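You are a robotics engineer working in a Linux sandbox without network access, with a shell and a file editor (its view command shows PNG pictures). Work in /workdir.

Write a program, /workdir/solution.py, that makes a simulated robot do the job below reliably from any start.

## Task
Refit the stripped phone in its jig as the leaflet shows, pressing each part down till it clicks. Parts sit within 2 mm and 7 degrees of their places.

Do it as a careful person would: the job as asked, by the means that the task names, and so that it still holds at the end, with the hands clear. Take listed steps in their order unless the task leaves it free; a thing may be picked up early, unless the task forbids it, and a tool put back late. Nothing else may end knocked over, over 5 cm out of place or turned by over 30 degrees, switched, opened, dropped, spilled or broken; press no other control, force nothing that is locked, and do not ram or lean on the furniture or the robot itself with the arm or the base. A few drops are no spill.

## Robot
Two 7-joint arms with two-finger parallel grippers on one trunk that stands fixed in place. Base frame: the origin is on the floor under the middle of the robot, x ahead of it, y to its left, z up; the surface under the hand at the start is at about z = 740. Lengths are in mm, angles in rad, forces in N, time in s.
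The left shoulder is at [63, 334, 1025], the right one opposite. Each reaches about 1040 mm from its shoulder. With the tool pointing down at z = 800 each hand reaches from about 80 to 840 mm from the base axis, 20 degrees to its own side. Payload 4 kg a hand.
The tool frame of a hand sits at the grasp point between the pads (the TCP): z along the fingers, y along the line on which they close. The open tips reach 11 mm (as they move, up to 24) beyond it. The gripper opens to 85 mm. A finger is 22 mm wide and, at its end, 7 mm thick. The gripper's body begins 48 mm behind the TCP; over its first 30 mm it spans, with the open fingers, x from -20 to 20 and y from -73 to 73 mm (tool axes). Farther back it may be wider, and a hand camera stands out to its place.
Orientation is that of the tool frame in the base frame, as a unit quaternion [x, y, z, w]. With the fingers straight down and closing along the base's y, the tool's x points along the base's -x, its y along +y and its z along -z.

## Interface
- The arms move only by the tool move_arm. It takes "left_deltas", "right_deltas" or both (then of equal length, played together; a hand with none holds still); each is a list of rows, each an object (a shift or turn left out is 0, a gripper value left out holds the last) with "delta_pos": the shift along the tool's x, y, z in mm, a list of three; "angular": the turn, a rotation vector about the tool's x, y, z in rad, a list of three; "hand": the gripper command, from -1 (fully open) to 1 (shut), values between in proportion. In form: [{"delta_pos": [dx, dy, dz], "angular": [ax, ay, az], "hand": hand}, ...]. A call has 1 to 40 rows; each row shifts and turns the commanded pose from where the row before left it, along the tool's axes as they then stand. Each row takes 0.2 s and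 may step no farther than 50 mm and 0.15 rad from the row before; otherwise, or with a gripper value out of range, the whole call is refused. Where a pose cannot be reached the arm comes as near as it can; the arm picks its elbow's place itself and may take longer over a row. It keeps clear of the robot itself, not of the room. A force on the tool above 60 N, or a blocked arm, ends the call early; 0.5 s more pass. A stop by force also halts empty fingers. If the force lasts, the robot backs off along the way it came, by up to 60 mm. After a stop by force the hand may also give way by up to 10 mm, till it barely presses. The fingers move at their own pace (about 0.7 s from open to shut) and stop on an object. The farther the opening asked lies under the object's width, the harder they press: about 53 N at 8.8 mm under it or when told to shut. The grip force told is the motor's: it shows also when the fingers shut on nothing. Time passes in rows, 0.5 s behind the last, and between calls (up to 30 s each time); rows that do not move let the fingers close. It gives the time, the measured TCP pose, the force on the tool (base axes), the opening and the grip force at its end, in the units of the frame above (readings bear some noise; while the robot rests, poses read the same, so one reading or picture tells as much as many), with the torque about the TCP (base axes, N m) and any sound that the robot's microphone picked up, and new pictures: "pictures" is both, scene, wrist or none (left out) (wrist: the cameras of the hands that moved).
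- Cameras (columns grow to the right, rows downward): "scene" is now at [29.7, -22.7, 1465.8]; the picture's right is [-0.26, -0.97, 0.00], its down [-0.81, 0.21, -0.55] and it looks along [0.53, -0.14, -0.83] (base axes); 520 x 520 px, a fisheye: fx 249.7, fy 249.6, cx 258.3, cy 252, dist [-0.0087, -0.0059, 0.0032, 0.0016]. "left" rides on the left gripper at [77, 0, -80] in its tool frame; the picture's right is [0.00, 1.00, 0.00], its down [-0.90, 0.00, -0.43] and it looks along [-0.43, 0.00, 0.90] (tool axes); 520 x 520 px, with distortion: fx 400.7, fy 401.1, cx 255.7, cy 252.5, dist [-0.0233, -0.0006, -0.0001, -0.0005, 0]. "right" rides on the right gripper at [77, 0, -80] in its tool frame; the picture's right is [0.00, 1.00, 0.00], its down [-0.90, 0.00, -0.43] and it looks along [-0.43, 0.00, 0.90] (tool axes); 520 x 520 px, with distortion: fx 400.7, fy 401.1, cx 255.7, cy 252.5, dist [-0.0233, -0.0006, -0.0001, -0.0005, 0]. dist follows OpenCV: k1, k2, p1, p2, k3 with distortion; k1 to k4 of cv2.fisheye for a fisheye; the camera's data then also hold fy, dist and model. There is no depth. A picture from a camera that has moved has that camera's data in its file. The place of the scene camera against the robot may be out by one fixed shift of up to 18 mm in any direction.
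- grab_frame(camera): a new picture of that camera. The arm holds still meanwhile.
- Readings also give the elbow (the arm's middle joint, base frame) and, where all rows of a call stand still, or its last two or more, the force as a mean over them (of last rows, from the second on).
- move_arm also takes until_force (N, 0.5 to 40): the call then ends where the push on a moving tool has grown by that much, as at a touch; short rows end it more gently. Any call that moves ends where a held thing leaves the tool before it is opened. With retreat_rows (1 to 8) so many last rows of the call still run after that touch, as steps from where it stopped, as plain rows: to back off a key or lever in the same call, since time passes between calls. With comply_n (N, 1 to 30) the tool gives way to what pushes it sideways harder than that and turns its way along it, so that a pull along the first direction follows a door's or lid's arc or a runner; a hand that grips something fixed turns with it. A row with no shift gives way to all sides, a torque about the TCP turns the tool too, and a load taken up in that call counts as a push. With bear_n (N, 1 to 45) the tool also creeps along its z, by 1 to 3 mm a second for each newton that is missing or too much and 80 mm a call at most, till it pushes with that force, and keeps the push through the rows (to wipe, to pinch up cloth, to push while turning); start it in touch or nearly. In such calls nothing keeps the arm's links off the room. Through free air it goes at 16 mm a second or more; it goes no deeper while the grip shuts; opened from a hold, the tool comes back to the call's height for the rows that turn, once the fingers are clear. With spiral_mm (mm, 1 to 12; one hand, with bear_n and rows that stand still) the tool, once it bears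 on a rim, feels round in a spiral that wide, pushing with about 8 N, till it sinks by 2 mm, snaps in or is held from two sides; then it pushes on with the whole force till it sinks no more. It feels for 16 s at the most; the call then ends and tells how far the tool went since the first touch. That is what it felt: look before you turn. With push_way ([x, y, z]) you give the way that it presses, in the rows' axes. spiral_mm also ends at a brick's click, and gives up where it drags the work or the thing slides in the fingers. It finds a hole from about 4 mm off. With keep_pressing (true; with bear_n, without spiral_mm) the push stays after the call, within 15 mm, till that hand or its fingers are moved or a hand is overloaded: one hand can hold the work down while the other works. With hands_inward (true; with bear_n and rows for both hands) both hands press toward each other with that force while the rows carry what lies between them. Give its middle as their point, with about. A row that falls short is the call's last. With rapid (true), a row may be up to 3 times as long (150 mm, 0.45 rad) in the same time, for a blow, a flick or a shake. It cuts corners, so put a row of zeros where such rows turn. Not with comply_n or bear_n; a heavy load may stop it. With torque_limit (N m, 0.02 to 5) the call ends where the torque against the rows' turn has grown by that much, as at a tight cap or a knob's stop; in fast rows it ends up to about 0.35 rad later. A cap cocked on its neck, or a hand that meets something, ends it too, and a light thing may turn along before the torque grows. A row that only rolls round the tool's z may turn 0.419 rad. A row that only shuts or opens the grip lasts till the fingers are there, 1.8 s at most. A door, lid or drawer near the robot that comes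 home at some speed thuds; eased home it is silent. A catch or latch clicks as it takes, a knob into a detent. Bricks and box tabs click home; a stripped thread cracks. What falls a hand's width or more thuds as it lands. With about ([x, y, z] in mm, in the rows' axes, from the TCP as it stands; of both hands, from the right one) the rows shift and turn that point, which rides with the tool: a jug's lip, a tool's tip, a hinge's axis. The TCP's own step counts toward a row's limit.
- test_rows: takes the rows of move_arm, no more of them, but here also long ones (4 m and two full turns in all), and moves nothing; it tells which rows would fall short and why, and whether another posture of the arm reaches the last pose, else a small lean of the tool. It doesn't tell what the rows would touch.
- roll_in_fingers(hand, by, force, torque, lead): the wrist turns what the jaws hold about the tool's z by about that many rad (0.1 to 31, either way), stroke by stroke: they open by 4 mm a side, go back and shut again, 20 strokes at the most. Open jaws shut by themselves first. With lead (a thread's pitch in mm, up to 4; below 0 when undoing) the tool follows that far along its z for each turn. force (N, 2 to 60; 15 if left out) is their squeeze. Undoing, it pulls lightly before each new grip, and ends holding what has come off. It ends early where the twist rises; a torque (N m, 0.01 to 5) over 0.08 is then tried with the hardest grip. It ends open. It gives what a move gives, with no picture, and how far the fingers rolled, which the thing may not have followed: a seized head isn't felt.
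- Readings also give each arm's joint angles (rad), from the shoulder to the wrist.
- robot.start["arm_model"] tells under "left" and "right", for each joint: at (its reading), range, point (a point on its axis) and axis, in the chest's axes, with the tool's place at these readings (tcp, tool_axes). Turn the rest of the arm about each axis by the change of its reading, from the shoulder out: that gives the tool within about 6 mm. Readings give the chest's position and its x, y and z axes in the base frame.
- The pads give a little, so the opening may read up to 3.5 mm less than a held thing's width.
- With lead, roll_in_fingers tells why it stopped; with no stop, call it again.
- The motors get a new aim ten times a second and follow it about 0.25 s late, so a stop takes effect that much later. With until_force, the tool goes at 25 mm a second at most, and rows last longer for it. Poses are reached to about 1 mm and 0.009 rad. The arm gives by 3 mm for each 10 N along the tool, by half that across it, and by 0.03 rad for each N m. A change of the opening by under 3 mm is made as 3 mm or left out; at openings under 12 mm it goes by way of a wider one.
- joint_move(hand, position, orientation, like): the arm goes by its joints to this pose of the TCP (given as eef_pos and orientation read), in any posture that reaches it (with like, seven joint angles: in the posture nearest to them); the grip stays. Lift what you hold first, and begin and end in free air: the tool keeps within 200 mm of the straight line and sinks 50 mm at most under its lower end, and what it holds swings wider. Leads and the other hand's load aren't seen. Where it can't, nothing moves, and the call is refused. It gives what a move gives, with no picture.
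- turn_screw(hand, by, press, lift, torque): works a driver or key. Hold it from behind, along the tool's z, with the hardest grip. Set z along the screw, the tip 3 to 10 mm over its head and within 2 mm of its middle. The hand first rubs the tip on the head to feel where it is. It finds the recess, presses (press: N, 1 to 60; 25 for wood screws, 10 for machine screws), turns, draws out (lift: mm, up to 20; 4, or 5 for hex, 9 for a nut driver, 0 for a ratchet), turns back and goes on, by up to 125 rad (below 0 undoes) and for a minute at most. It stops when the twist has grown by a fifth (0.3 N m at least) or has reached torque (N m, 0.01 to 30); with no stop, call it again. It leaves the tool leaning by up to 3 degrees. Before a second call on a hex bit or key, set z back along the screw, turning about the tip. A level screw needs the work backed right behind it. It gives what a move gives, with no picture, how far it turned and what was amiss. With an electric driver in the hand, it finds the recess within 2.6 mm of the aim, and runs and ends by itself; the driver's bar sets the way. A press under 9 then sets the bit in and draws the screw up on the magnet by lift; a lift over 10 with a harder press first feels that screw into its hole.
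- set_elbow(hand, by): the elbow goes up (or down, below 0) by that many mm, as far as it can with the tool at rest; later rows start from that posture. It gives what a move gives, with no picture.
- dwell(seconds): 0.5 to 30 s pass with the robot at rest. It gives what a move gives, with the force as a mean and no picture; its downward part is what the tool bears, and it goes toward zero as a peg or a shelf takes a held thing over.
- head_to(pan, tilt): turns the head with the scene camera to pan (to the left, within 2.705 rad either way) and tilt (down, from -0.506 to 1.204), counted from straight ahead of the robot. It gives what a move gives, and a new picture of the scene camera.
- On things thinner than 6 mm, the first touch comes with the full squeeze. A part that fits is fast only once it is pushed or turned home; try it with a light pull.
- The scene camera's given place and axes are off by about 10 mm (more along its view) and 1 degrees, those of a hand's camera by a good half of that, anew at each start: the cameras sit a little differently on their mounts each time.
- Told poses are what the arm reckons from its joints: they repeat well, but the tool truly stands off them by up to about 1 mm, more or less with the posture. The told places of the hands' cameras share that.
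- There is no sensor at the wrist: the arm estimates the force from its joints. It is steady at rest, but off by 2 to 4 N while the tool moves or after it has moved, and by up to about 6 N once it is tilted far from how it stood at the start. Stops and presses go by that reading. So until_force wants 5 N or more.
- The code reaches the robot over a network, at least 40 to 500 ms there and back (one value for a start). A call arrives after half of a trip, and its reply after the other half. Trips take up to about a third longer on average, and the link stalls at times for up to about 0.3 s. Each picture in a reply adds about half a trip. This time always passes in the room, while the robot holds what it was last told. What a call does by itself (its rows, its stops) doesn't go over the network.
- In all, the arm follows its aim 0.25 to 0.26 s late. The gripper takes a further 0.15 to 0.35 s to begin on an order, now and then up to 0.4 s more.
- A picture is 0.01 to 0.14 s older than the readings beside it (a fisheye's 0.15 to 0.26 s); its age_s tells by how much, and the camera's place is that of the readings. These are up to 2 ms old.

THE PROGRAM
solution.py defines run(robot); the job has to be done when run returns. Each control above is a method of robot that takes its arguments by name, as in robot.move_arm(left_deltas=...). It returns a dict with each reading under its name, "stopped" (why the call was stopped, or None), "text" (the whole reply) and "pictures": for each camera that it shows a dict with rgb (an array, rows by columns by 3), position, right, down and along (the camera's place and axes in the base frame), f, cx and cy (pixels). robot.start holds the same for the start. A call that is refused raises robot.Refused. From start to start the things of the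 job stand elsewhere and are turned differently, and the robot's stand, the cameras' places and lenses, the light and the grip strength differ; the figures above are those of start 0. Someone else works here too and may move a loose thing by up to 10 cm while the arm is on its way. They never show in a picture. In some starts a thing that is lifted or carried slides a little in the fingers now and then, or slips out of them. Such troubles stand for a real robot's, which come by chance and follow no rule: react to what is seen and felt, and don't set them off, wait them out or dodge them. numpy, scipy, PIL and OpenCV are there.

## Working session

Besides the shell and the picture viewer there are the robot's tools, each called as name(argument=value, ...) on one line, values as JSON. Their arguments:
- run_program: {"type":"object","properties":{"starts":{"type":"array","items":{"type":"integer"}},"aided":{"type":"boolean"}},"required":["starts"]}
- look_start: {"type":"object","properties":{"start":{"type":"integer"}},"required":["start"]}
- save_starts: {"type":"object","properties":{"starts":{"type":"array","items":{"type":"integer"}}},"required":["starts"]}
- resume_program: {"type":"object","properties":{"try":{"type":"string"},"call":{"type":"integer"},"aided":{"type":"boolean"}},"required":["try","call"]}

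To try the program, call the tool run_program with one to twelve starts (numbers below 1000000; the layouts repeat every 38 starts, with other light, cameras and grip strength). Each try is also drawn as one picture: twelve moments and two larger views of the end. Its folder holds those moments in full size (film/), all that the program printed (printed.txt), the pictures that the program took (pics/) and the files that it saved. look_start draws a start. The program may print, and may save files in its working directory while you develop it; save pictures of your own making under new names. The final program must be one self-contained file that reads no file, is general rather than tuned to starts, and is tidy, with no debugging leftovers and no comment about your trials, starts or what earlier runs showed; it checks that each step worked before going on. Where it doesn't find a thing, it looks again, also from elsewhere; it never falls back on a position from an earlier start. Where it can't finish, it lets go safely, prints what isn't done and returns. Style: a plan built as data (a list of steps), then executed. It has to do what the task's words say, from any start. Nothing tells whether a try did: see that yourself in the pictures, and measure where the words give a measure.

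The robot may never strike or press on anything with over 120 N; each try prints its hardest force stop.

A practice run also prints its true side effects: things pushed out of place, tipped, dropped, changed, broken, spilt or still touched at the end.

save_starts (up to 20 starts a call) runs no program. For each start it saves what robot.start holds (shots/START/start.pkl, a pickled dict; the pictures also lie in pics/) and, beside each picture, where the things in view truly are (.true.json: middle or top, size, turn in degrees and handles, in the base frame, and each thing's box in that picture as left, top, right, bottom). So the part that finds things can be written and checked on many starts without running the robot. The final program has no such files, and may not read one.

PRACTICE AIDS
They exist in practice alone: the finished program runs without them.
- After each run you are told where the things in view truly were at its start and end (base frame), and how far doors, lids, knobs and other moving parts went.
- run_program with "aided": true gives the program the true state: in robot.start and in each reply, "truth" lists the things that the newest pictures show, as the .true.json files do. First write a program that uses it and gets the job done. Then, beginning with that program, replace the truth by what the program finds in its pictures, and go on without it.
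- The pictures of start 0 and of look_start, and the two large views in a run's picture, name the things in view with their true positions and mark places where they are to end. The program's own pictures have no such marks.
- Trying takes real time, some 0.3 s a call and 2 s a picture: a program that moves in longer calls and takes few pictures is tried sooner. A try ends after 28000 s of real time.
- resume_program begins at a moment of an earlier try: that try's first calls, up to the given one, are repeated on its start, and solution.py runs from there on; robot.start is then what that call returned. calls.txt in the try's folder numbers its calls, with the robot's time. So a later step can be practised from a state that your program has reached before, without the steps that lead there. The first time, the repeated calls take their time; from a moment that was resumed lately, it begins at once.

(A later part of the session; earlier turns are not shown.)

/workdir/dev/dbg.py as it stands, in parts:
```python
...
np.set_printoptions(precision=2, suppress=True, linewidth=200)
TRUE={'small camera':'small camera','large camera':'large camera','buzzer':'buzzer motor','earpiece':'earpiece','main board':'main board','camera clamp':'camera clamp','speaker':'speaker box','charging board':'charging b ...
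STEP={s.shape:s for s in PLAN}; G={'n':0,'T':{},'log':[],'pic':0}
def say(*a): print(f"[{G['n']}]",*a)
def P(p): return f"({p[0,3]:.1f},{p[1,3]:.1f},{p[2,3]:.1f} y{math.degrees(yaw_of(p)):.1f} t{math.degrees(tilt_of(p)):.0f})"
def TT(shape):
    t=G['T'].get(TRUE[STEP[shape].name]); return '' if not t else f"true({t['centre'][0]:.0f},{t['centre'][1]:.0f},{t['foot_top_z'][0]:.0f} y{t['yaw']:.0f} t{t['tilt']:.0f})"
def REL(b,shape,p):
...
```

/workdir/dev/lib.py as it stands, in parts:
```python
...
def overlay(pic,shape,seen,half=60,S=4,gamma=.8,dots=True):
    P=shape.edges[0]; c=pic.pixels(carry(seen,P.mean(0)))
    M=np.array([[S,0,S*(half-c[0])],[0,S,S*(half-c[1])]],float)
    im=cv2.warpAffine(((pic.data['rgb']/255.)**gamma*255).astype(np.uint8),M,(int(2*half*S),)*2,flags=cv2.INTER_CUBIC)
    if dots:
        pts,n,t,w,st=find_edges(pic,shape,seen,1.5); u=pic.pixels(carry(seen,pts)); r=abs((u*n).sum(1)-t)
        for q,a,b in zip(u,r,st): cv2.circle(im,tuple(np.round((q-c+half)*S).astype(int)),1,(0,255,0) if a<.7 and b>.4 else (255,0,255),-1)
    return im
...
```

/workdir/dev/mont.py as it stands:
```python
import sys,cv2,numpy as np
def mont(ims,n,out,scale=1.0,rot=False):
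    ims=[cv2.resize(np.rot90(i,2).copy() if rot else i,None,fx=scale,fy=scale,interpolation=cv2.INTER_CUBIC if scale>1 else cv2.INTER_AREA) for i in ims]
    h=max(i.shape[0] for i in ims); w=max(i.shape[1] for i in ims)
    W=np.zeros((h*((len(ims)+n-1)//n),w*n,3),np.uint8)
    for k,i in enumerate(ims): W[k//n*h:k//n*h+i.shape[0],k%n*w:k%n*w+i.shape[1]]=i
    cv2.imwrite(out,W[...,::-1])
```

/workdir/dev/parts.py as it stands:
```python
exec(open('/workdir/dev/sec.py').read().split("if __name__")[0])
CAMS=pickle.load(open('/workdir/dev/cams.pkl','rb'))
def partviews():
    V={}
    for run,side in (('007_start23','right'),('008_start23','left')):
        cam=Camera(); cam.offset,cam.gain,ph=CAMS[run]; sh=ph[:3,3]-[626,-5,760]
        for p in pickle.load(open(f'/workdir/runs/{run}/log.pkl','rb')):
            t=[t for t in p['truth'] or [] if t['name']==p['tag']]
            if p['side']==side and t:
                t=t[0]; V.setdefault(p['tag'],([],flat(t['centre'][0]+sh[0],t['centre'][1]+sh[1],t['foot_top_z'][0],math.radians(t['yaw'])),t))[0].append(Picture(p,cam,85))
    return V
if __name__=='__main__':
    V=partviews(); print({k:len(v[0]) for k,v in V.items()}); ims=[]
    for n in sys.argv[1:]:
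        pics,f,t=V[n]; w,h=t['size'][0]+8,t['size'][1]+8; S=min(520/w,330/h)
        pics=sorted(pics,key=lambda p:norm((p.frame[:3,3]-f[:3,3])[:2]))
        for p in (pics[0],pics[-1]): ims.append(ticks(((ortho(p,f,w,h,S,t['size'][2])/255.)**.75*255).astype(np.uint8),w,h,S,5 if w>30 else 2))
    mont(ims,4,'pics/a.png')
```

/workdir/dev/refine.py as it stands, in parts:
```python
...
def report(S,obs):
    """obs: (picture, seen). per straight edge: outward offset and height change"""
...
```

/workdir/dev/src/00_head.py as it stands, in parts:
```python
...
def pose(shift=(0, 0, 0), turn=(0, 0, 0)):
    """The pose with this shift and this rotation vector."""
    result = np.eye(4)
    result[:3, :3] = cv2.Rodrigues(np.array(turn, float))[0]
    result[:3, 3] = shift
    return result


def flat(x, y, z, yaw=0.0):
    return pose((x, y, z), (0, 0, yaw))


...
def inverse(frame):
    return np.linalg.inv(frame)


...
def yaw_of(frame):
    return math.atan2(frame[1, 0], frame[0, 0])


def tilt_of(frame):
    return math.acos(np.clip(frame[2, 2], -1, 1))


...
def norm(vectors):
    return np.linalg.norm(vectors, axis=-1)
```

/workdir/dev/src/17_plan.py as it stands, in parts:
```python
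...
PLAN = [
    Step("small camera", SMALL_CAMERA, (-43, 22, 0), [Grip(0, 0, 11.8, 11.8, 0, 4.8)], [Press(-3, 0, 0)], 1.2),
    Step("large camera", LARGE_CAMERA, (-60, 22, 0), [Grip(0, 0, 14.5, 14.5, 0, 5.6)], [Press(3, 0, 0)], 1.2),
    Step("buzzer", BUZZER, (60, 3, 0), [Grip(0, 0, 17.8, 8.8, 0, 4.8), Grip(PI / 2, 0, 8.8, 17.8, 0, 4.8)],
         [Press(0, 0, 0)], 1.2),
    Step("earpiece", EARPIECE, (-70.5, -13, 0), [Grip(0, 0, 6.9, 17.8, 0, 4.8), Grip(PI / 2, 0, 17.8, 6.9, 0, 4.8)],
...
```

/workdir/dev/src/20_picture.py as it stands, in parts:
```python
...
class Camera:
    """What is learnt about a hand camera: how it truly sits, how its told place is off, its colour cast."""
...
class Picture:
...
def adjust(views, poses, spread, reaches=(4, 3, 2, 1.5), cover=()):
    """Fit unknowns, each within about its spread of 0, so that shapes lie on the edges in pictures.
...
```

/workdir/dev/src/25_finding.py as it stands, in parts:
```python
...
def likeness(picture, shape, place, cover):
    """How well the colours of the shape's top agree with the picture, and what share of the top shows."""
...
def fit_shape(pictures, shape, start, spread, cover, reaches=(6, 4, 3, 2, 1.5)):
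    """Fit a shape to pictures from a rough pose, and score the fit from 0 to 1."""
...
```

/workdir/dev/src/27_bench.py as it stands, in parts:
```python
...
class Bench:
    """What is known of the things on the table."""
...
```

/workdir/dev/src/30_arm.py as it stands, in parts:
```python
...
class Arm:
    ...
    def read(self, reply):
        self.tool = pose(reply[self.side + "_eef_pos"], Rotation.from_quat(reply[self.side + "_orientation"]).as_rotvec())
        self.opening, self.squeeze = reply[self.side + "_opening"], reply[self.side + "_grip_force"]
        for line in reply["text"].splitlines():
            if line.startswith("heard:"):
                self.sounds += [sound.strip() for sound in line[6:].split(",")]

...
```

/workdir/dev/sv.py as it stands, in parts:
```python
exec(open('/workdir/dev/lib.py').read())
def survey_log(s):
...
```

```bash
cd /workdir; head -150 runs/021_start36/printed.txt | cut -c1-170
```

```text
[52]   chart ribbon (631.7,-317.7,745.2 y63.1 t0) true(631,-316,752 y-117 t0) [np.float64(0.27), np.float64(0.17)]
[52]   chart battery (584.0,-258.6,751.9 y-116.7 t1) true(584,-259,752 y-117 t0) [np.float64(0.27)]
[52]   chart main board (421.0,62.1,740.3 y-86.7 t0) true(421,62,740 y-87 t0) [np.float64(0.24), np.float64(0.16)]
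[52]   chart camera clamp (595.7,316.4,752.1 y94.6 t0) true(596,316,752 y-85 t0) [np.float64(0.16)]
[52]   chart speaker (476.2,-310.3,752.2 y63.3 t0) true(476,-311,752 y-117 t0) [np.float64(0.31), np.float64(0.31)]
[52]   chart charging board (528.1,-57.2,740.2 y135.3 t0) true(528,-57,740 y135 t0) [np.float64(0.16)]
[52]   chart large camera (663.8,216.1,752.2 y4.1 t0) true(664,216,752 y-85 t0) [np.float64(0.37), np.float64(0.31)]
[52]   chart small camera (578.6,146.3,740.2 y35.1 t0) true(579,146,740 y36 t0) [np.float64(0.43), np.float64(0.37)]
[52]   chart earpiece (709.0,81.0,740.2 y-4.2 t0) true(709,81,740 y176 t0) [np.float64(0.33), np.float64(0.33)]
[52]   chart buzzer (516.9,112.4,740.2 y-4.5 t0) true(517,112,740 y-5 t0) [np.float64(0.28), np.float64(0.27)]
[52]   chart plug guard (537.0,52.4,740.2 y96.4 t0) true(537,52,740 y97 t0) [np.float64(0.29), np.float64(0.24)]
[52]  choose small camera seat left cost 1.28 play 9 w 11.8 lean 0.00 put 0 at [578.6 146.3 765.5] yaw 2.18
[59]   measure small camera 0.48 (578.9,145.9,739.8 y36.1 t0) true(579,146,740 y36 t0) 
[59]  choose small camera seat left cost 0.60 play 9 w 11.8 lean 0.00 put 0 at [578.9 145.9 765.3] yaw 2.20
[62]     lower F7 False miss [-0.09  0.39 -0.38] z 764.9 F [-1.4, -0.8, 0.5]
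[64]     grip 7.8 -> 11.8 18.5N z 765.2
[67]   held shift [ 0.04 -0.04 -0.  ] turn [-0.   0.8  0.2] phone (626.0,-4.5,759.7 y-89.9 t0) true(648,38,774 y0 t0)
[75]     lower F8 False miss [ 0.53 -0.08  5.95] z 786.2 F [-2.2, -0.1, 7.7]
[78]  choose small camera press left cost 0.02 play 9 w 11.8 lean 0.00 put 0 at [647.9  41.5 790.6] yaw 1.57
[84]   measure small camera 0.46 (648.9,37.6,761.8 y-0.1 t5) true(648,38,761 y1 t0) rel(0.74,0.94,2.15 y-0.2 t4.7)
[84]  choose small camera press left cost 0.00 play 9 w 11.8 lean 0.00 put 0 at [647.9  41.3 790.5] yaw 1.57
[88]     lower F12 True miss [ 0.86 -0.01 28.62] z 791.1 F [-2.0, -1.9, 1.2]
[89]     move_arm ['heard: snap'] stopped in row 8 (left hand): the force on the tool changed by as much as was asked; the commanded pose now lies on the row's line, as f
[89]     lower F24 True miss [ 0.56  0.59 27.42] z 789.9 F [-2.1, -0.4, 0.8]
small camera: clicked home
[90]  choose large camera seat left cost 0.80 play 9 w 14.5 lean 0.00 put 0 at [663.8 216.1 777.5] yaw 1.64
[96]   measure large camera 0.69 (664.1,216.0,752.3 y4.7 t0) true(664,216,752 y-85 t0) 
[96]  choose large camera seat left cost 0.32 play 9 w 14.5 lean 0.00 put 0 at [664.1 216.  777.6] yaw 1.65
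[99]     lower F7 False miss [-0.1  -0.2   0.02] z 777.6 F [-0.5, -0.9, 0.0]
[101]     grip 10.5 -> 15.2 22.6N z 777.5
[104]   held shift [-0.08 -0.02 -0.  ] turn [-0.   0.1  0.4] phone (626.2,-4.7,759.9 y-89.9 t0) true(648,55,774 y-90 t1)
[106]     lower F8 True miss [ 0.35 -0.09  6.47] z 786.7 F [-0.3, -0.6, 0.1]
[109]  choose large camera press left cost 0.01 play 9 w 14.5 lean 0.00 put 0 at [648.1  52.4 791.5] yaw 1.57
[115]   measure large camera 0.68 (648.2,55.4,761.4 y0.2 t0) true(649,55,761 y-90 t0) rel(0.32,0.12,1.57 y0.2 t0.3)
[115]  choose large camera press left cost 0.00 play 9 w 14.5 lean 0.00 put 0 at [648.1  52.7 791.5] yaw 1.57
[119]     lower F12 True miss [ 0.28 -0.13 28.35] z 791.8 F [-2.1, -0.3, 0.8]
[120]     move_arm ['heard: snap'] stopped in row 8 (left hand): the force on the tool changed by as much as was asked; the commanded pose now lies on the row's line, as 
[120]     lower F24 True miss [ 0.08 -0.43 27.25] z 790.7 F [-0.9, -2.1, 1.4]
large camera: clicked home
[121]  choose buzzer seat right cost 0.95 play 9 w 8.8 lean 0.00 put 0 at [516.9 112.4 765.5] yaw 3.06
[128]   measure buzzer 0.72 (516.4,112.4,738.2 y174.4 t0) true(517,112,740 y-5 t0) 
[128]  choose buzzer seat right cost 1.76 play 9 w 8.8 lean 0.00 put 0 at [516.4 112.4 765.3] yaw 3.04
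[131]     lower F7 False miss [ 0.08 -0.46 -0.17] z 765.1 F [-2.5, 0.1, -0.2]
[133]     grip 4.8 -> 8.9 30.7N z 765.2
[136]   held shift [-0.72  0.08  0.  ] turn [0.1 0.6 0.6] phone (626.2,-5.0,760.3 y-90.1 t0) true(629,-65,776 y-90 t0)
[140]     lower F8 False miss [0.2  0.74 3.82] z 786.2 F [-2.1, 1.2, 6.7]
[142]     lower F8 False miss [0.3  0.74 3.92] z 786.3 F [-2.3, 1.1, 6.3]
[144]     lower F8 True miss [0.2  0.54 3.92] z 786.3 F [-1.7, -0.4, 2.7]
[147]  choose buzzer press right cost 0.03 play 9 w 8.8 lean 0.00 put 0 at [629.1 -65.  790.7] yaw 1.57
[153]   measure buzzer 0.53 (628.9,-65.6,761.1 y90.0 t0) true(629,-66,761 y-89 t0) rel(0.23,0.18,0.75 y0.1 t0.0)
[153]  choose buzzer press right cost 0.01 play 9 w 8.8 lean 0.00 put 0 at [628.8 -65.3 790.7] yaw 1.57
[157]     lower F12 True miss [ 0.63  0.44 27.58] z 790.3 F [-1.8, -0.5, 2.2]
[158]     move_arm ['heard: snap'] stopped in row 8 (right hand): the force on the tool changed by as much as was asked; the commanded pose now lies on the row's line, as
[158]     lower F24 True miss [ 0.23  0.24 26.48] z 789.2 F [-2.4, 0.5, 2.3]
buzzer: clicked home
[159]  choose earpiece seat left cost 1.76 play 9 w 17.8 lean 0.00 put 0 at [709.   81.  765.4] yaw 3.07
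[166]   measure earpiece 0.68 (709.3,80.9,740.2 y-4.6 t0) true(709,81,740 y176 t0) 
[166]  choose earpiece seat left cost 1.28 play 9 w 17.8 lean 0.00 put 0 at [709.3  80.9 765.4] yaw 3.06
[169]     lower F7 False miss [0.14 0.34 0.46] z 765.9 F [-1.3, -0.8, 0.2]
[171]     grip 13.8 -> 18.1 20.0N z 766.0
[174]   held shift [ 0.08 -0.22  0.  ] turn [-0.2  0.2  1.2] phone (626.1,-4.8,759.7 y-90.0 t0) true(613,65,774 y90 t0)
[176]     lower F8 True miss [ 0.72 -0.22  6.8 ] z 787.4 F [-2.0, -0.7, 0.4]
[180]     lower F8 True miss [ 0.32 -0.32  6.7 ] z 787.3 F [-1.6, -1.2, -0.5]
[183]  choose earpiece press left cost 0.03 play 9 w 17.8 lean 0.00 put 0 at [613.1  65.7 790.1] yaw 1.57
[189]   measure earpiece 0.56 (613.1,65.8,762.5 y91.0 t0) true(613,66,761 y91 t0) rel(-0.14,0.16,2.70 y0.9 t0.1)
[189]  choose earpiece press left cost 0.00 play 9 w 17.8 lean 0.00 put 0 at [612.9  65.6 790.1] yaw 1.57
[193]     lower F12 True miss [ 0.56 -0.21 27.96] z 790.1 F [-0.4, -0.5, 1.1]
[194]     move_arm ['heard: snap'] stopped in row 8 (left hand): the force on the tool changed by as much as was asked; the commanded pose now lies on the row's line, as 
[194]     lower F24 True miss [ 0.26 -0.41 26.86] z 789.0 F [-1.3, -0.9, 1.5]
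earpiece: clicked home
[195]  choose main board seat left cost 0.71 play 9 w 34.5 lean 0.00 put 0 at [420.5  70.8 764.6] yaw 1.63
[201]   measure main board 0.68 (421.1,62.3,739.4 y-86.6 t0) true(421,62,740 y-87 t0) 
[201]  choose main board seat left cost 0.36 play 9 w 34.5 lean 0.00 put 0 at [420.6  71.  764.1] yaw 1.63
[204]     lower F7 False miss [ 0.38  0.37 -0.06] z 764.0 F [-1.6, -2.1, -0.2]
[206]     grip 30.5 -> 34.8 23.3N z 764.0
[209]   held shift [-0.14  0.19 -0.02] turn [-0.5  0.  -0.5] phone (626.1,-4.8,759.6 y-89.9 t0) true(611,41,775 y-90 t0)
[211]     lower F8 True miss [0.51 0.15 6.17] z 785.5 F [-1.0, 0.1, 0.4]
[214]  choose main board press left cost 0.02 play 9 w 34.5 lean 0.00 put 0 at [611.   44.2 789.2] yaw 1.57
[220]   measure main board 0.56 (611.3,40.3,761.3 y-90.4 t0) true(611,40,761 y-91 t0) rel(0.35,0.17,1.33 y-0.6 t0.3)
[220]  choose main board press left cost 0.00 play 9 w 34.5 lean 0.00 put 0 at [611.1  44.1 789.6] yaw 1.57
[224]     lower F12 True miss [ 0.31 -0.04 28.11] z 789.7 F [-1.8, -0.9, 0.4]
[225]     move_arm ['heard: snap'] stopped in row 7 (left hand): the force on the tool changed by as much as was asked; the commanded pose now lies on the row's line, as 
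[225]     lower F24 True miss [-0.19  0.26 26.91] z 788.5 F [-1.8, -0.8, 1.2]
main board: clicked home
[226]  choose camera clamp seat left cost 0.52 play 9 w 17.4 lean 0.00 put 0 at [595.7 316.4 777.4] yaw 1.65
[232]   measure camera clamp 0.82 (596.0,316.3,751.7 y94.6 t1) true(596,316,752 y-85 t0) 
[232]  choose camera clamp seat left cost 0.03 play 9 w 17.4 lean 0.00 put 0 at [596.  316.3 777.2] yaw 1.65
[235]     lower F7 False miss [ 0.17 -0.49  0.01] z 777.2 F [-1.1, -1.5, 0.0]
[237]     grip 13.4 -> 17.8 22.8N z 777.2
[240]   held shift [ 0.19 -0.09 -0.02] turn [ 0.3 -0.9  0. ] phone (626.4,-4.9,759.9 y-89.9 t0) true(648,46,775 y-90 t1)
[242]     lower F8 False miss [0.48 0.29 4.99] z 787.8 F [-3.2, 1.1, 6.0]
[245]  choose camera clamp press left cost 0.03 play 9 w 17.4 lean 0.00 put 0 at [648.3  47.3 793. ] yaw 1.57
[251]   measure camera clamp 0.76 (647.9,47.1,763.4 y90.3 t1) true(648,47,764 y-90 t0) rel(-0.10,0.26,0.95 y0.2 t0.5)
[251]  choose camera clamp press left cost 0.00 play 9 w 17.4 lean 0.00 put 0 at [647.6  47.  793.3] yaw 1.57
[255]     lower F12 True miss [ 0.95 -0.39 27.82] z 793.1 F [-2.3, -1.4, 1.2]
[256]     move_arm ['heard: snap'] stopped in row 8 (left hand): the force on the tool changed by as much as was asked; the commanded pose now lies on the row's line, as 
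[256]     lower F24 True miss [ 0.45 -0.39 26.42] z 791.7 F [-2.0, -1.0, 2.2]
camera clamp: clicked home
[257]  choose speaker seat right cost 1.26 play 9 w 23.8 lean 0.00 put 0 at [ 476.2 -310.3  777.1] yaw 2.68
[264]   measure speaker 0.66 (476.3,-311.1,751.4 y62.9 t0) true(476,-311,752 y-117 t0) 
[264]  choose speaker seat right cost 0.17 play 9 w 23.8 lean 0.00 put 0 at [ 476.3 -311.1  776.9] yaw 2.67
[269]     lower F7 False miss [0.17 0.46 0.08] z 777.0 F [-1.3, 0.3, -0.5]
[271]     grip 19.8 -> 24.1 19.7N z 776.9
speaker: the part does not sit in the fingers as it should
[275]     lower F6 True miss [ 0.23  0.33 46.66] z 786.5 F [-2.1, 0.1, 0.5]
[278]  choose speaker press right cost 0.00 play 9 w 23.8 lean 0.00 put 0 at [647.4 -65.2 791.2] yaw -3.14
[282]   measure speaker 0.48 (635.0,-84.7,777.8 y-0.0 t90) true(648,-65,761 y-90 t0) rel(19.29,-12.55,17.63 y-89.9 t90.0)
[282]  choose speaker aside right cost 8.65 play 9 w 23.8 lean 0.65 put 0.8 at [635.  -96.5 795. ] yaw 1.57
[282]  choose speaker aside right cost 8.65 play 9 w 23.8 lean 0.65 put 0.8 at [635.  -96.5 795. ] yaw 1.57
speaker: there is no free way
[282]  choose speaker aside right cost 8.65 play 9 w 23.8 lean 0.65 put 0.8 at [635.  -96.5 795. ] yaw 1.57
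speaker: there is no free way
[282]  choose speaker aside right cost 8.65 play 9 w 23.8 lean 0.65 put 0.8 at [635.  -96.5 795. ] yaw 1.57
speaker: there is no free way
[282]  choose speaker aside right cost 8.65 play 9 w 23.8 lean 0.65 put 0.8 at [635.  -96.5 795. ] yaw 1.57
speaker: there is no free way
[282]  choose speaker aside right cost 8.65 play 9 w 23.8 lean 0.65 put 0.8 at [635.  -96.5 795. ] yaw 1.57
speaker: there is no free way
[282]  choose speaker aside right cost 8.65 play 9 w 23.8 lean 0.65 put 0.8 at [635.  -96.5 795. ] yaw 1.57
speaker: there is no free way
[282]  choose speaker aside right cost 8.65 play 9 w 23.8 lean 0.65 put 0.8 at [635.  -96.5 795. ] yaw 1.57
speaker: there is no free way
[282]  choose speaker aside right cost 8.65 play 9 w 23.8 lean 0.65 put 0.8 at [635.  -96.5 795. ] yaw 1.57
speaker: there is no free way
[282]  choose speaker aside right cost 8.65 play 9 w 23.8 lean 0.65 put 0.8 at [635.  -96.5 795. ] yaw 1.57
speaker: there is no free way
[282]  choose speaker aside right cost 8.65 play 9 w 23.8 lean 0.65 put 0.8 at [635.  -96.5 795. ] yaw 1.57
speaker: there is no free way
[282]  choose speaker aside right cost 8.65 play 9 w 23.8 lean 0.65 put 0.8 at [635.  -96.5 795. ] yaw 1.57
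speaker: there is no free way
[282]  choose speaker aside right cost 8.65 play 9 w 23.8 lean 0.65 put 0.8 at [635.  -96.5 795. ] yaw 1.57
speaker: there is no free way
[282]  choose speaker aside right cost 8.65 play 9 w 23.8 lean 0.65 put 0.8 at [635.  -96.5 795. ] yaw 1.57
speaker: there is no free way
[282]  choose speaker aside right cost 8.65 play 9 w 23.8 lean 0.65 put 0.8 at [635.  -96.5 795. ] yaw 1.57
speaker: there is no free way
[282]  choose speaker aside right cost 8.65 play 9 w 23.8 lean 0.65 put 0.8 at [635.  -96.5 795. ] yaw 1.57
speaker: there is no free way
[282]  choose speaker aside right cost 8.65 play 9 w 23.8 lean 0.65 put 0.8 at [635.  -96.5 795. ] yaw 1.57
speaker: there is no free way
[282]  choose speaker aside right cost 8.65 play 9 w 23.8 lean 0.65 put 0.8 at [635.  -96.5 795. ] yaw 1.57
speaker: there is no free way
[282]  choose speaker aside right cost 8.65 play 9 w 23.8 lean 0.65 put 0.8 at [635.  -96.5 795. ] yaw 1.57
speaker: there is no free way
Stopped: the speaker could not be fitted. Not fitted: speaker, charging board, battery, ribbon, plug guard.
The hand could not be taken back to its rest: there is no free way.
[282] time None
```

```bash
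cd /workdir; grep -m1 "commanded pose now" runs/021_start36/printed.txt; cat > dev/rl.py <<'E'
exec(open('/workdir/dev/lib.py').read())
import time,os
STEP={s.name:s for s in PLAN}
TRUE={'small camera':'small camera','large camera':'large camera','buzzer':'buzzer motor','earpiece':'earpiece','main board':'main board','camera clamp':'camera clamp','speaker':'speaker box','charging board':'charging board','battery':'flat battery pack','ribbon':'ribbon link','plug guard':'plug guard'}
def runlog(r): return pickle.load(open(glob.glob(f'/workdir/runs/{int(r):03d}_*/log.pkl')[0],'rb'))
def pics(e):
    out=[];cams={}
    for d,o,g,dr,op in e['pics']:
        c=Camera(); c.offset,c.gain,c.drifts=o,g,dr; out.append(Picture(d,c,op))
    return out
def bench(e):
    s=e['state']; b=Bench(s['phone']); b.table=s['table']; b.loose={STEP[k].shape:v for k,v in s['loose'].items()}; b.fitted=[STEP[k] for k in s['fitted']]; b.stands={globals()[k]:v for k,v in s['stands'].items()}; b.leads={st.shape:[] for st in PLAN}; return b
def tpose(t): return flat(*t['centre'][:2],t['foot_top_z'][0],math.radians(t['yaw']))
def P(p): return f"({p[0,3]:.1f},{p[1,3]:.1f},{p[2,3]:.1f} y{math.degrees(yaw_of(p)):.1f} t{math.degrees(tilt_of(p)):.0f})"
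def label(im,t): im=im.copy(); cv2.putText(im,t,(2,12),0,.45,(255,255,0)); return im
def show(ch): return np.clip(ch.rgb,0,255).astype(np.uint8).transpose(1,0,2)[::-1,::-1].copy()
E
cat > dev/tmp.py <<'E'
exec(open('/workdir/dev/rl.py').read())
L=runlog(21); ims=[]
for e in L:
    if e['kind']!='survey' and e['name']=='speaker' and e['n']>270:
        for p in pics(e): ims.append(label(p.data['rgb'],f"{e['kind']} {e['n']}"))
mont(ims,3,'pics/a.png',1)
E
python3 dev/tmp.py
```

```text
[89]     move_arm ['heard: snap'] stopped in row 8 (left hand): the force on the tool changed by as much as was asked; the commanded pose now lies on the row's line, as far along as the tool got
```

View /workdir/pics/a.png

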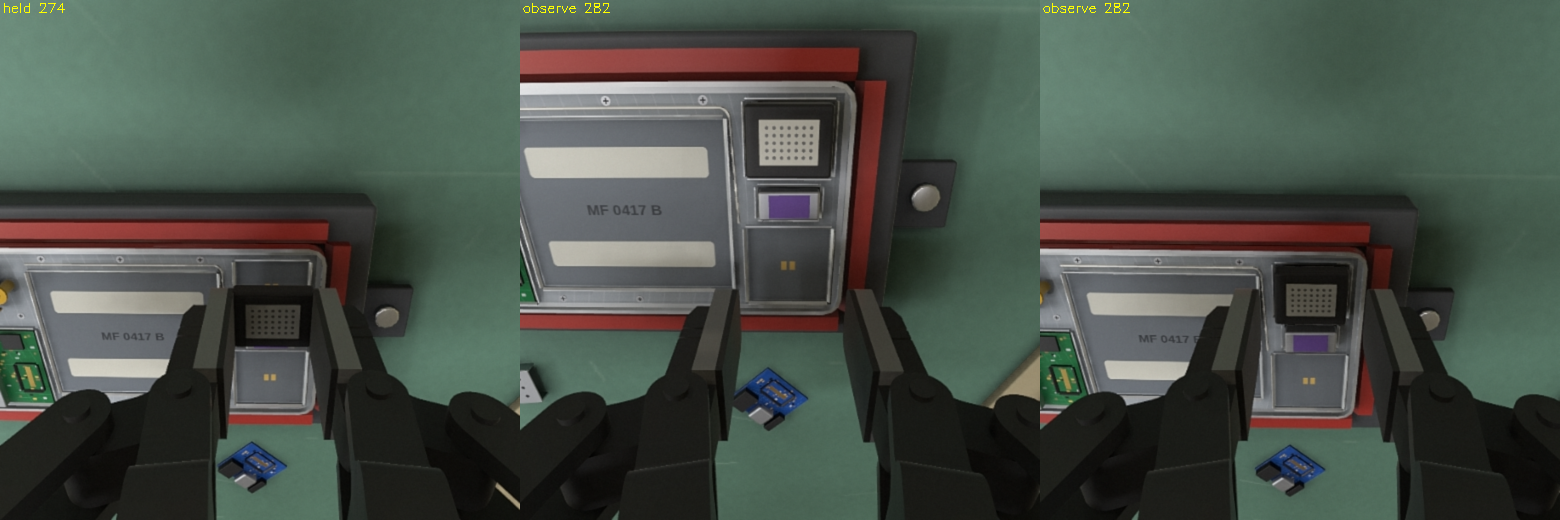

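```bash
cd /workdir; cat > dev/tmp.py <<'E'
exec(open('/workdir/dev/rl.py').read())
L=runlog(21); ims=[]
for name in ('small camera','buzzer','speaker','earpiece'):
    S=STEP[name].shape
    for e in [e for e in L if e['kind']=='observe' and e['name']==name][:2]:
        ps=pics(e); b=bench(e); t=tpose(e['truth'][TRUE[name]]); g=b.loose[S].copy(); g[2,3]=t[2,3]-.2+.1*(t[2,3]>760)
        f=fit_shape(ps,S,g,[2,2,.05,.005,.005,.1],b.cover); print(name,f.score,P(f.place),[np.round(likeness(p,S,f.place,b.cover),2) for p in ps])
        for p in ps: ims.append(overlay(p,S,inverse(p.frame)@f.place,half=45 if name!='speaker' else 60,S=4 if name!='speaker' else 3))
mont(ims,4,'pics/a.png',1)
E
python3 dev/tmp.py
```

```text
small camera 0.47728685180188724 (578.9,145.9,739.8 y36.2 t0) [array([0.59, 1.  ]), array([0.67, 1.  ])]
small camera 0.4149953209153974 (648.7,38.6,760.9 y-89.7 t0) [array([0.36, 1.  ]), array([0.64, 1.  ])]
buzzer 0.6993016366121289 (517.2,112.4,739.8 y-5.4 t0) [array([0.94, 1.  ]), array([0.78, 1.  ])]
buzzer 0.5294828530456855 (628.9,-65.5,760.9 y-90.0 t0) [array([0.6, 1. ]), array([0.64, 1.  ])]
speaker 0.655908602354839 (476.4,-311.1,751.8 y63.1 t0) [array([0.84, 1.  ]), array([0.41, 1.  ])]
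speaker 0.5614100446084614 (647.8,-64.9,760.9 y-90.2 t0) [array([0.86, 1.  ]), array([0.25, 1.  ])]
earpiece 0.6660365341265589 (709.0,80.9,739.8 y-3.5 t0) [array([0.89, 1.  ]), array([0.56, 1.  ])]
earpiece 0.42795741496270395 (613.2,66.2,760.9 y-88.8 t0) [array([0.32, 1.  ]), array([0.7, 1. ])]
```

View /workdir/pics/a.png

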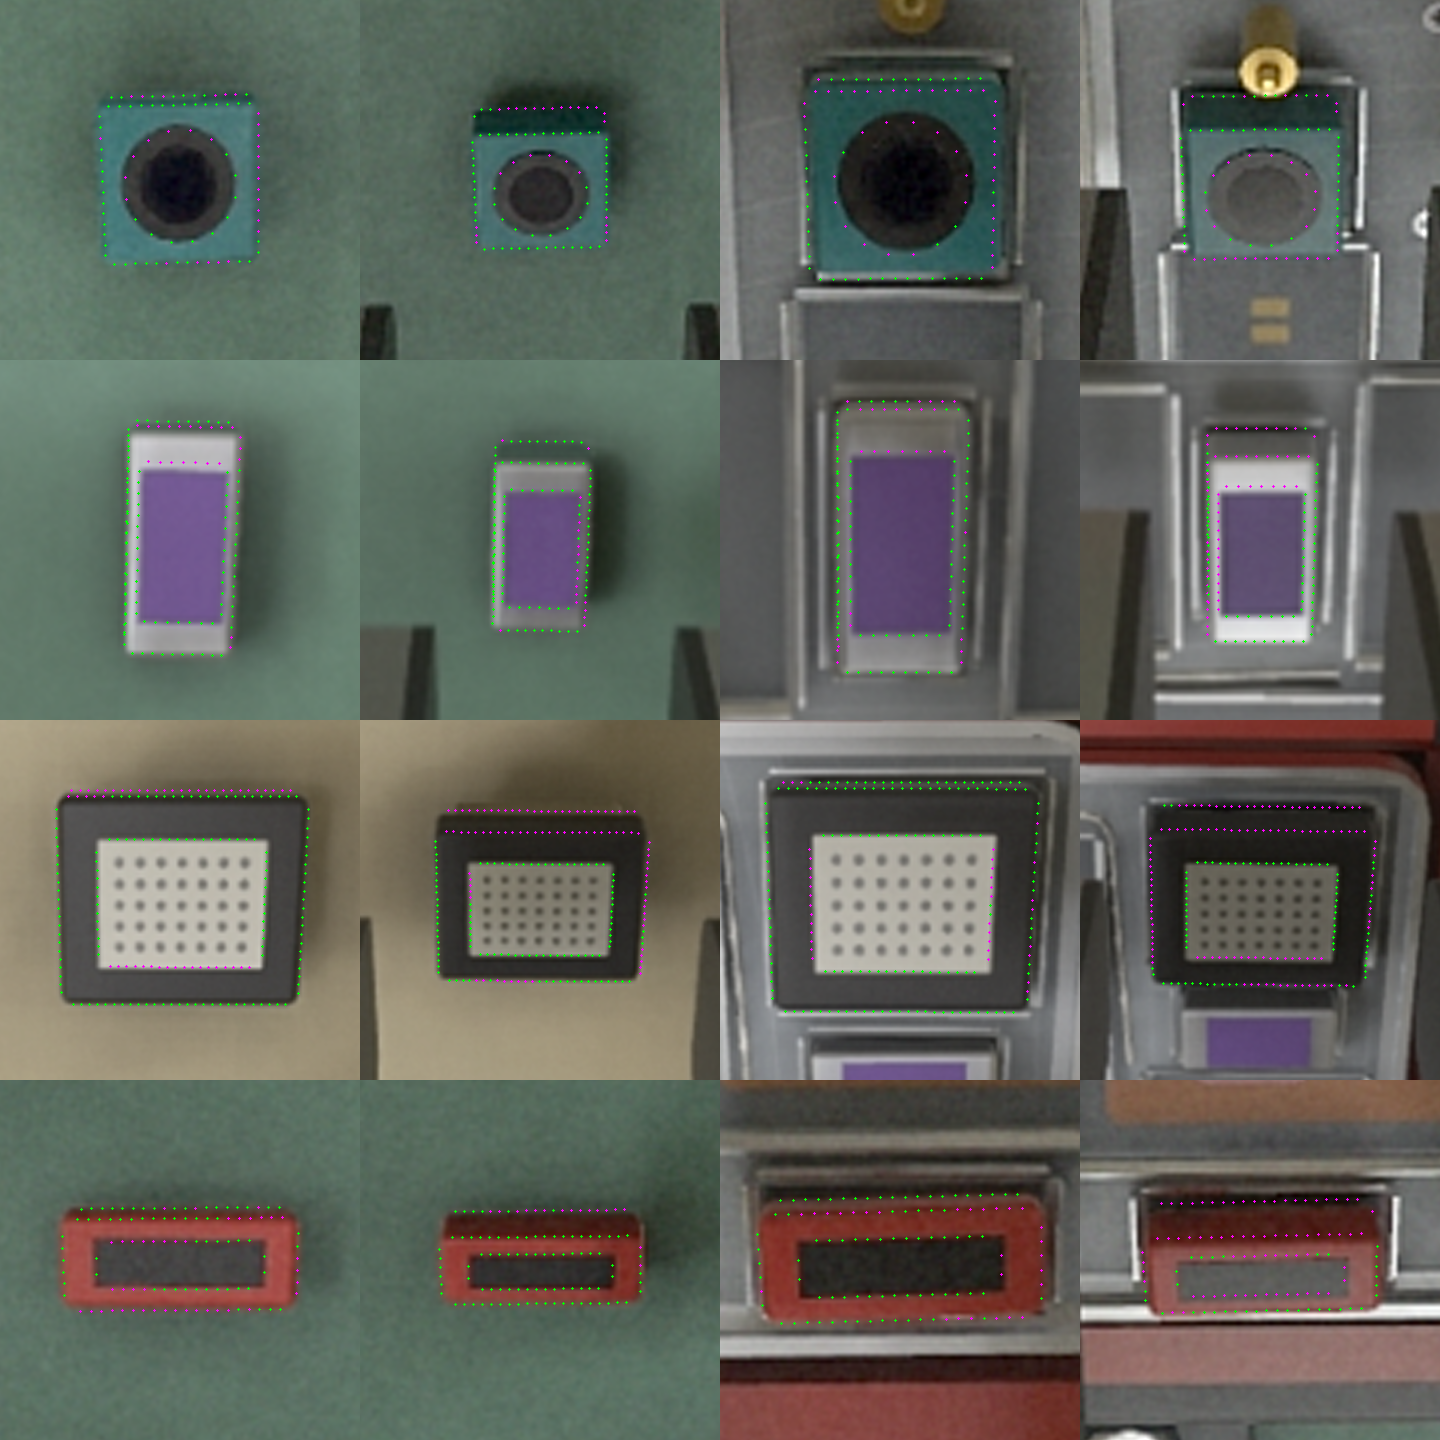

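```bash
cd /workdir; cat dev/refine.py | head -40; python3 - <<'E'
import pickle
s=pickle.load(open('/workdir/shots/0/start.pkl','rb'))
m=s['arm_model']['right']
for k,v in (m.items() if isinstance(m,dict) else enumerate(m)): print(k,str(v)[:900])
E
```

```text
exec(open('/workdir/dev/parts.py').read().split("if __name__=='__main__':\n    V")[0])
SH={'large camera':LARGE_CAMERA,'small camera':SMALL_CAMERA,'earpiece':EARPIECE,'camera clamp':CLAMP,'main board':MAIN_BOARD,'plug guard':PLUG_GUARD,'buzzer motor':BUZZER,'charging board':CHARGING_BOARD,'speaker box':SPEAKER,'flat battery pack':BATTERY,'ribbon link':RIBBON,'grey module board':GREY_BOARD,'beige module board':BEIGE_BOARD}
def report(S,obs):
    """obs: (picture, seen). per straight edge: outward offset and height change"""
    G={}; P,A=S.edges[:2]
    for p,seen in obs:
        pts,n,t,w,st=find_edges(p,S,seen,1.5)
        for q,nn,tt,ww,ss in zip(pts,n,t,w,st):
            if ss<.4 or ww<1: continue
            a=A[norm(P-q).argmin()]; out=np.array([a[1],-a[0],0]); f=lambda d:p.pixels(carry(seen,q+d))@nn
            ax=int(abs(out[1])>.5); key=('xy'[ax]+'+-'[int(out[ax]<0)],round(q[ax],1),round(q[2],1)) if abs(out[ax])>.999 else ('r',0,round(q[2],1))
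            G.setdefault(key,[]).append(((f(out*.1)-f(0))*10,(f(UP*.1)-f(0))*10,tt-f(0)))
    o=[]
    for k,r in sorted(G.items(),key=lambda kv:(-kv[0][2],kv[0][0],kv[0][1])):
        r=np.array(r)
        if len(r)>=8: x=np.linalg.solve(r[:,:2].T@r[:,:2]+np.diag([.1,3]),r[:,:2].T@r[:,2]); o.append(f'{k[0]}{k[1]}@{k[2]}:{x[0]:+.2f},{x[1]:+.2f}')
    print('  ',' '.join(o))
def colours(S,obs):
    g=S.low+S.size*np.mgrid[0.02:1:0.02,0.02:1:0.02].reshape(2,-1).T; i,h=S.top(g); C={}
    same=np.all([S.top(g+d)[0]==i for d in ((.6,0),(-.6,0),(0,.6),(0,-.6))],0)&(i>=0)
    for p,seen in obs:
        X=np.c_[g,h][same]; ok=~S.solids.hide(X,inverse(seen)[:3,3],-.1)&~p.behind_hand(carry(seen,X),1); c=sample(p.image,p.pixels(carry(seen,X)))
        for col in S.colours:
            k=ok&np.array([S.pieces[j].colour==col for j in i[same]])
            if k.any(): C.setdefault(col,[]).append(tuple(np.median(c[k],0).astype(int).tolist()))
    return C
if __name__=='__main__':
    V=partviews(); ims=[]
    for n,(pics,f,t) in V.items():
        if n=='buzzer motor' or 'module' in n: continue
        S=SH[n]; v,m=adjust([(p,S) for p in pics],lambda v:[inverse(p.frame)@f@nudge(v) for p in pics],[2,2,1,.005,.005,.03],(6,4,3,2,1.5)); f=f@nudge(v)
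        obs=[]
        for p in pics:
            s=inverse(p.frame)@f; d,_=adjust([(p,S)],lambda d:[s@pose(d)],[.3,.3,.03],(2,1.5)); obs.append((p,s@pose(d)))
        print(n,v[:3],m); report(S,obs); print('  ',colours(S,obs))
        for p,s in obs[:2]: h=max(32,norm(S.size)*1.9); ims.append(overlay(p,S,s,h,150/h))
    mont(ims,6,'pics/a.png')
at [0.07854, 0.37682, -0.6058, 1.47358, 0.21607, 1.35856, 2.44486]
range [[-3.05433, 3.05433], [-2.19911, 2.19911], [-3.05433, 3.05433], [0.03491, 2.53073], [-3.05433, 3.05433], [-2.04204, 2.04204], [-3.05433, 3.05433]]
point [[60.0, -330.0, -128.4], [60.4, -335.4, 0.0], [138.1, -335.6, 195.6], [211.5, -324.6, 392.6], [364.0, -188.8, 349.9], [443.2, -122.2, 327.6], [443.1, -122.1, 160.1]]
axis [[0.0, 0.0, 1.0], [-0.0785, 0.9969, 0.0], [-0.3669, -0.0289, -0.9298], [-0.5924, 0.7779, 0.2096], [-0.7495, -0.6276, 0.2109], [-0.642, 0.7667, 0.0], [0.0002, 0.0002, 1.0]]
slides [False, False, False, False, False, False, False]
tcp [443.1, -122.2, 18.1]
tool_axes [[-1.0, -0.0003, 0.0002], [-0.0003, 1.0, -0.0002], [-0.0002, -0.0002, -1.0]]
```

```bash
cd /workdir; cat > dev/refine2.py <<'E'
exec(open('/workdir/dev/rl.py').read())
src=open('/workdir/dev/refine.py').read(); exec(src[src.index('def report'):src.index('def colours')])
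O={}
for r in sys.argv[1:]:
  for e in runlog(r):
    if e['kind']=='observe' and TRUE[e['name']] in e['truth']:
        S=STEP[e['name']].shape; ps=pics(e); b=bench(e); t=e['truth'][TRUE[e['name']]]
        if t['tilt']>1 or t['foot_top_z'][0]>755 or norm(b.loose[S][:2,3]-t['centre'][:2])>3: continue
        g=b.loose[S].copy(); g[2,3]=t['foot_top_z'][0]; f=fit_shape(ps,S,g,[2,2,.01,.001,.001,.1],b.cover).place
        for p in ps:
            s=inverse(p.frame)@f; d,_=adjust([(p,S)],lambda d:[s@pose(d)],[.3,.3,.01],(2,1.5)); O.setdefault(e['name'],[]).append((p,s@pose(d)))
for n,o in O.items(): print(n,len(o)); report(STEP[n].shape,o)
E
python3 dev/refine2.py 21
```

```text
small camera 2
   r0@5.5:+0.17,-0.49 x+5.9@4.8:-0.06,-0.01 x--5.9@4.8:-0.22,-0.03 y+5.9@4.8:-0.15,+0.01 y--5.9@4.8:-0.06,-0.05
large camera 2
   r0@6.3:+0.07,-0.29 x+7.2@5.6:-0.11,-0.03 x--7.2@5.6:-0.21,-0.14 y+7.2@5.6:+0.09,-0.09 y--7.2@5.6:+0.04,+0.05
buzzer 2
   x--6.2@5.0:+0.08,-0.22 y+3.5@5.0:-0.06,+0.00 y--3.5@5.0:-0.15,-0.00 x+8.9@4.8:+0.35,+0.52 x--8.9@4.8:+0.02,-0.45 y+4.4@4.8:-0.01,+0.01 y--4.4@4.8:-0.11,-0.02
earpiece 2
   x+1.8@5.0:-0.03,+0.01 x--1.8@5.0:+0.13,-0.26 x+3.4@4.8:-0.46,-0.46 x--3.4@4.8:-0.10,-0.01 y+8.9@4.8:+0.02,-0.00 y--8.9@4.8:-0.05,+0.01
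main board 2
   x+-0.3@4.3:-0.15,-0.13 x--17.1@4.3:-0.04,+0.03 y+17.2@4.3:-0.05,+0.00 y--17.2@4.3:-0.13,+0.01 x+12.4@2.4:+0.33,+0.55 x-4.6@2.4:-0.17,-0.12 y+17.0@2.4:-0.11,+0.00 y-10.0@2.4:+0.15,+0.00 x+7.4@2.3:+0.01,-0.81 x+15.8@2.3:+0.12,+0.07 x-6.8@2.3:+0.07,-0.08 x-15.2@2.3:+0.06,-0.43 y+-10.3@2.3:+0.16,+0.00 y+3.0@2.3:+0.16,+0.00 y--11.0@2.3:-0.05,+0.00 y-2.3@2.3:-0.09,+0.00 x+12.2@1.3:+0.04,+0.02 x-10.4@1.3:+0.14,+0.02 x+17.9@1.0:+0.12,-0.44 x--17.9@1.0:+0.01,+0.00 y+17.9@1.0:-0.08,-0.00 y--17.9@1.0:-0.15,+0.02
camera clamp 2
   r0@5.2:-0.04,+0.02 x+-14.0@5.2:-0.02,-0.29 x+16.8@5.2:-0.11,+0.23 x--16.8@5.2:-0.04,-0.29 x-14.0@5.2:-0.02,+0.35 y+-5.9@5.2:-0.02,+0.01 y+8.7@5.2:-0.06,+0.01 y--8.7@5.2:-0.09,+0.02 y-5.9@5.2:-0.02,-0.02
speaker 2
   x+8.1@5.7:-0.02,-0.00 x--8.1@5.7:+0.00,-0.00 y+6.0@5.7:+0.21,+0.11 y--6.0@5.7:-0.14,-0.20 x+11.9@5.4:-0.07,+0.03 x--11.9@5.4:-0.10,-0.03 y+9.9@5.4:+0.03,-0.20 y--9.9@5.4:+0.08,+0.36
```

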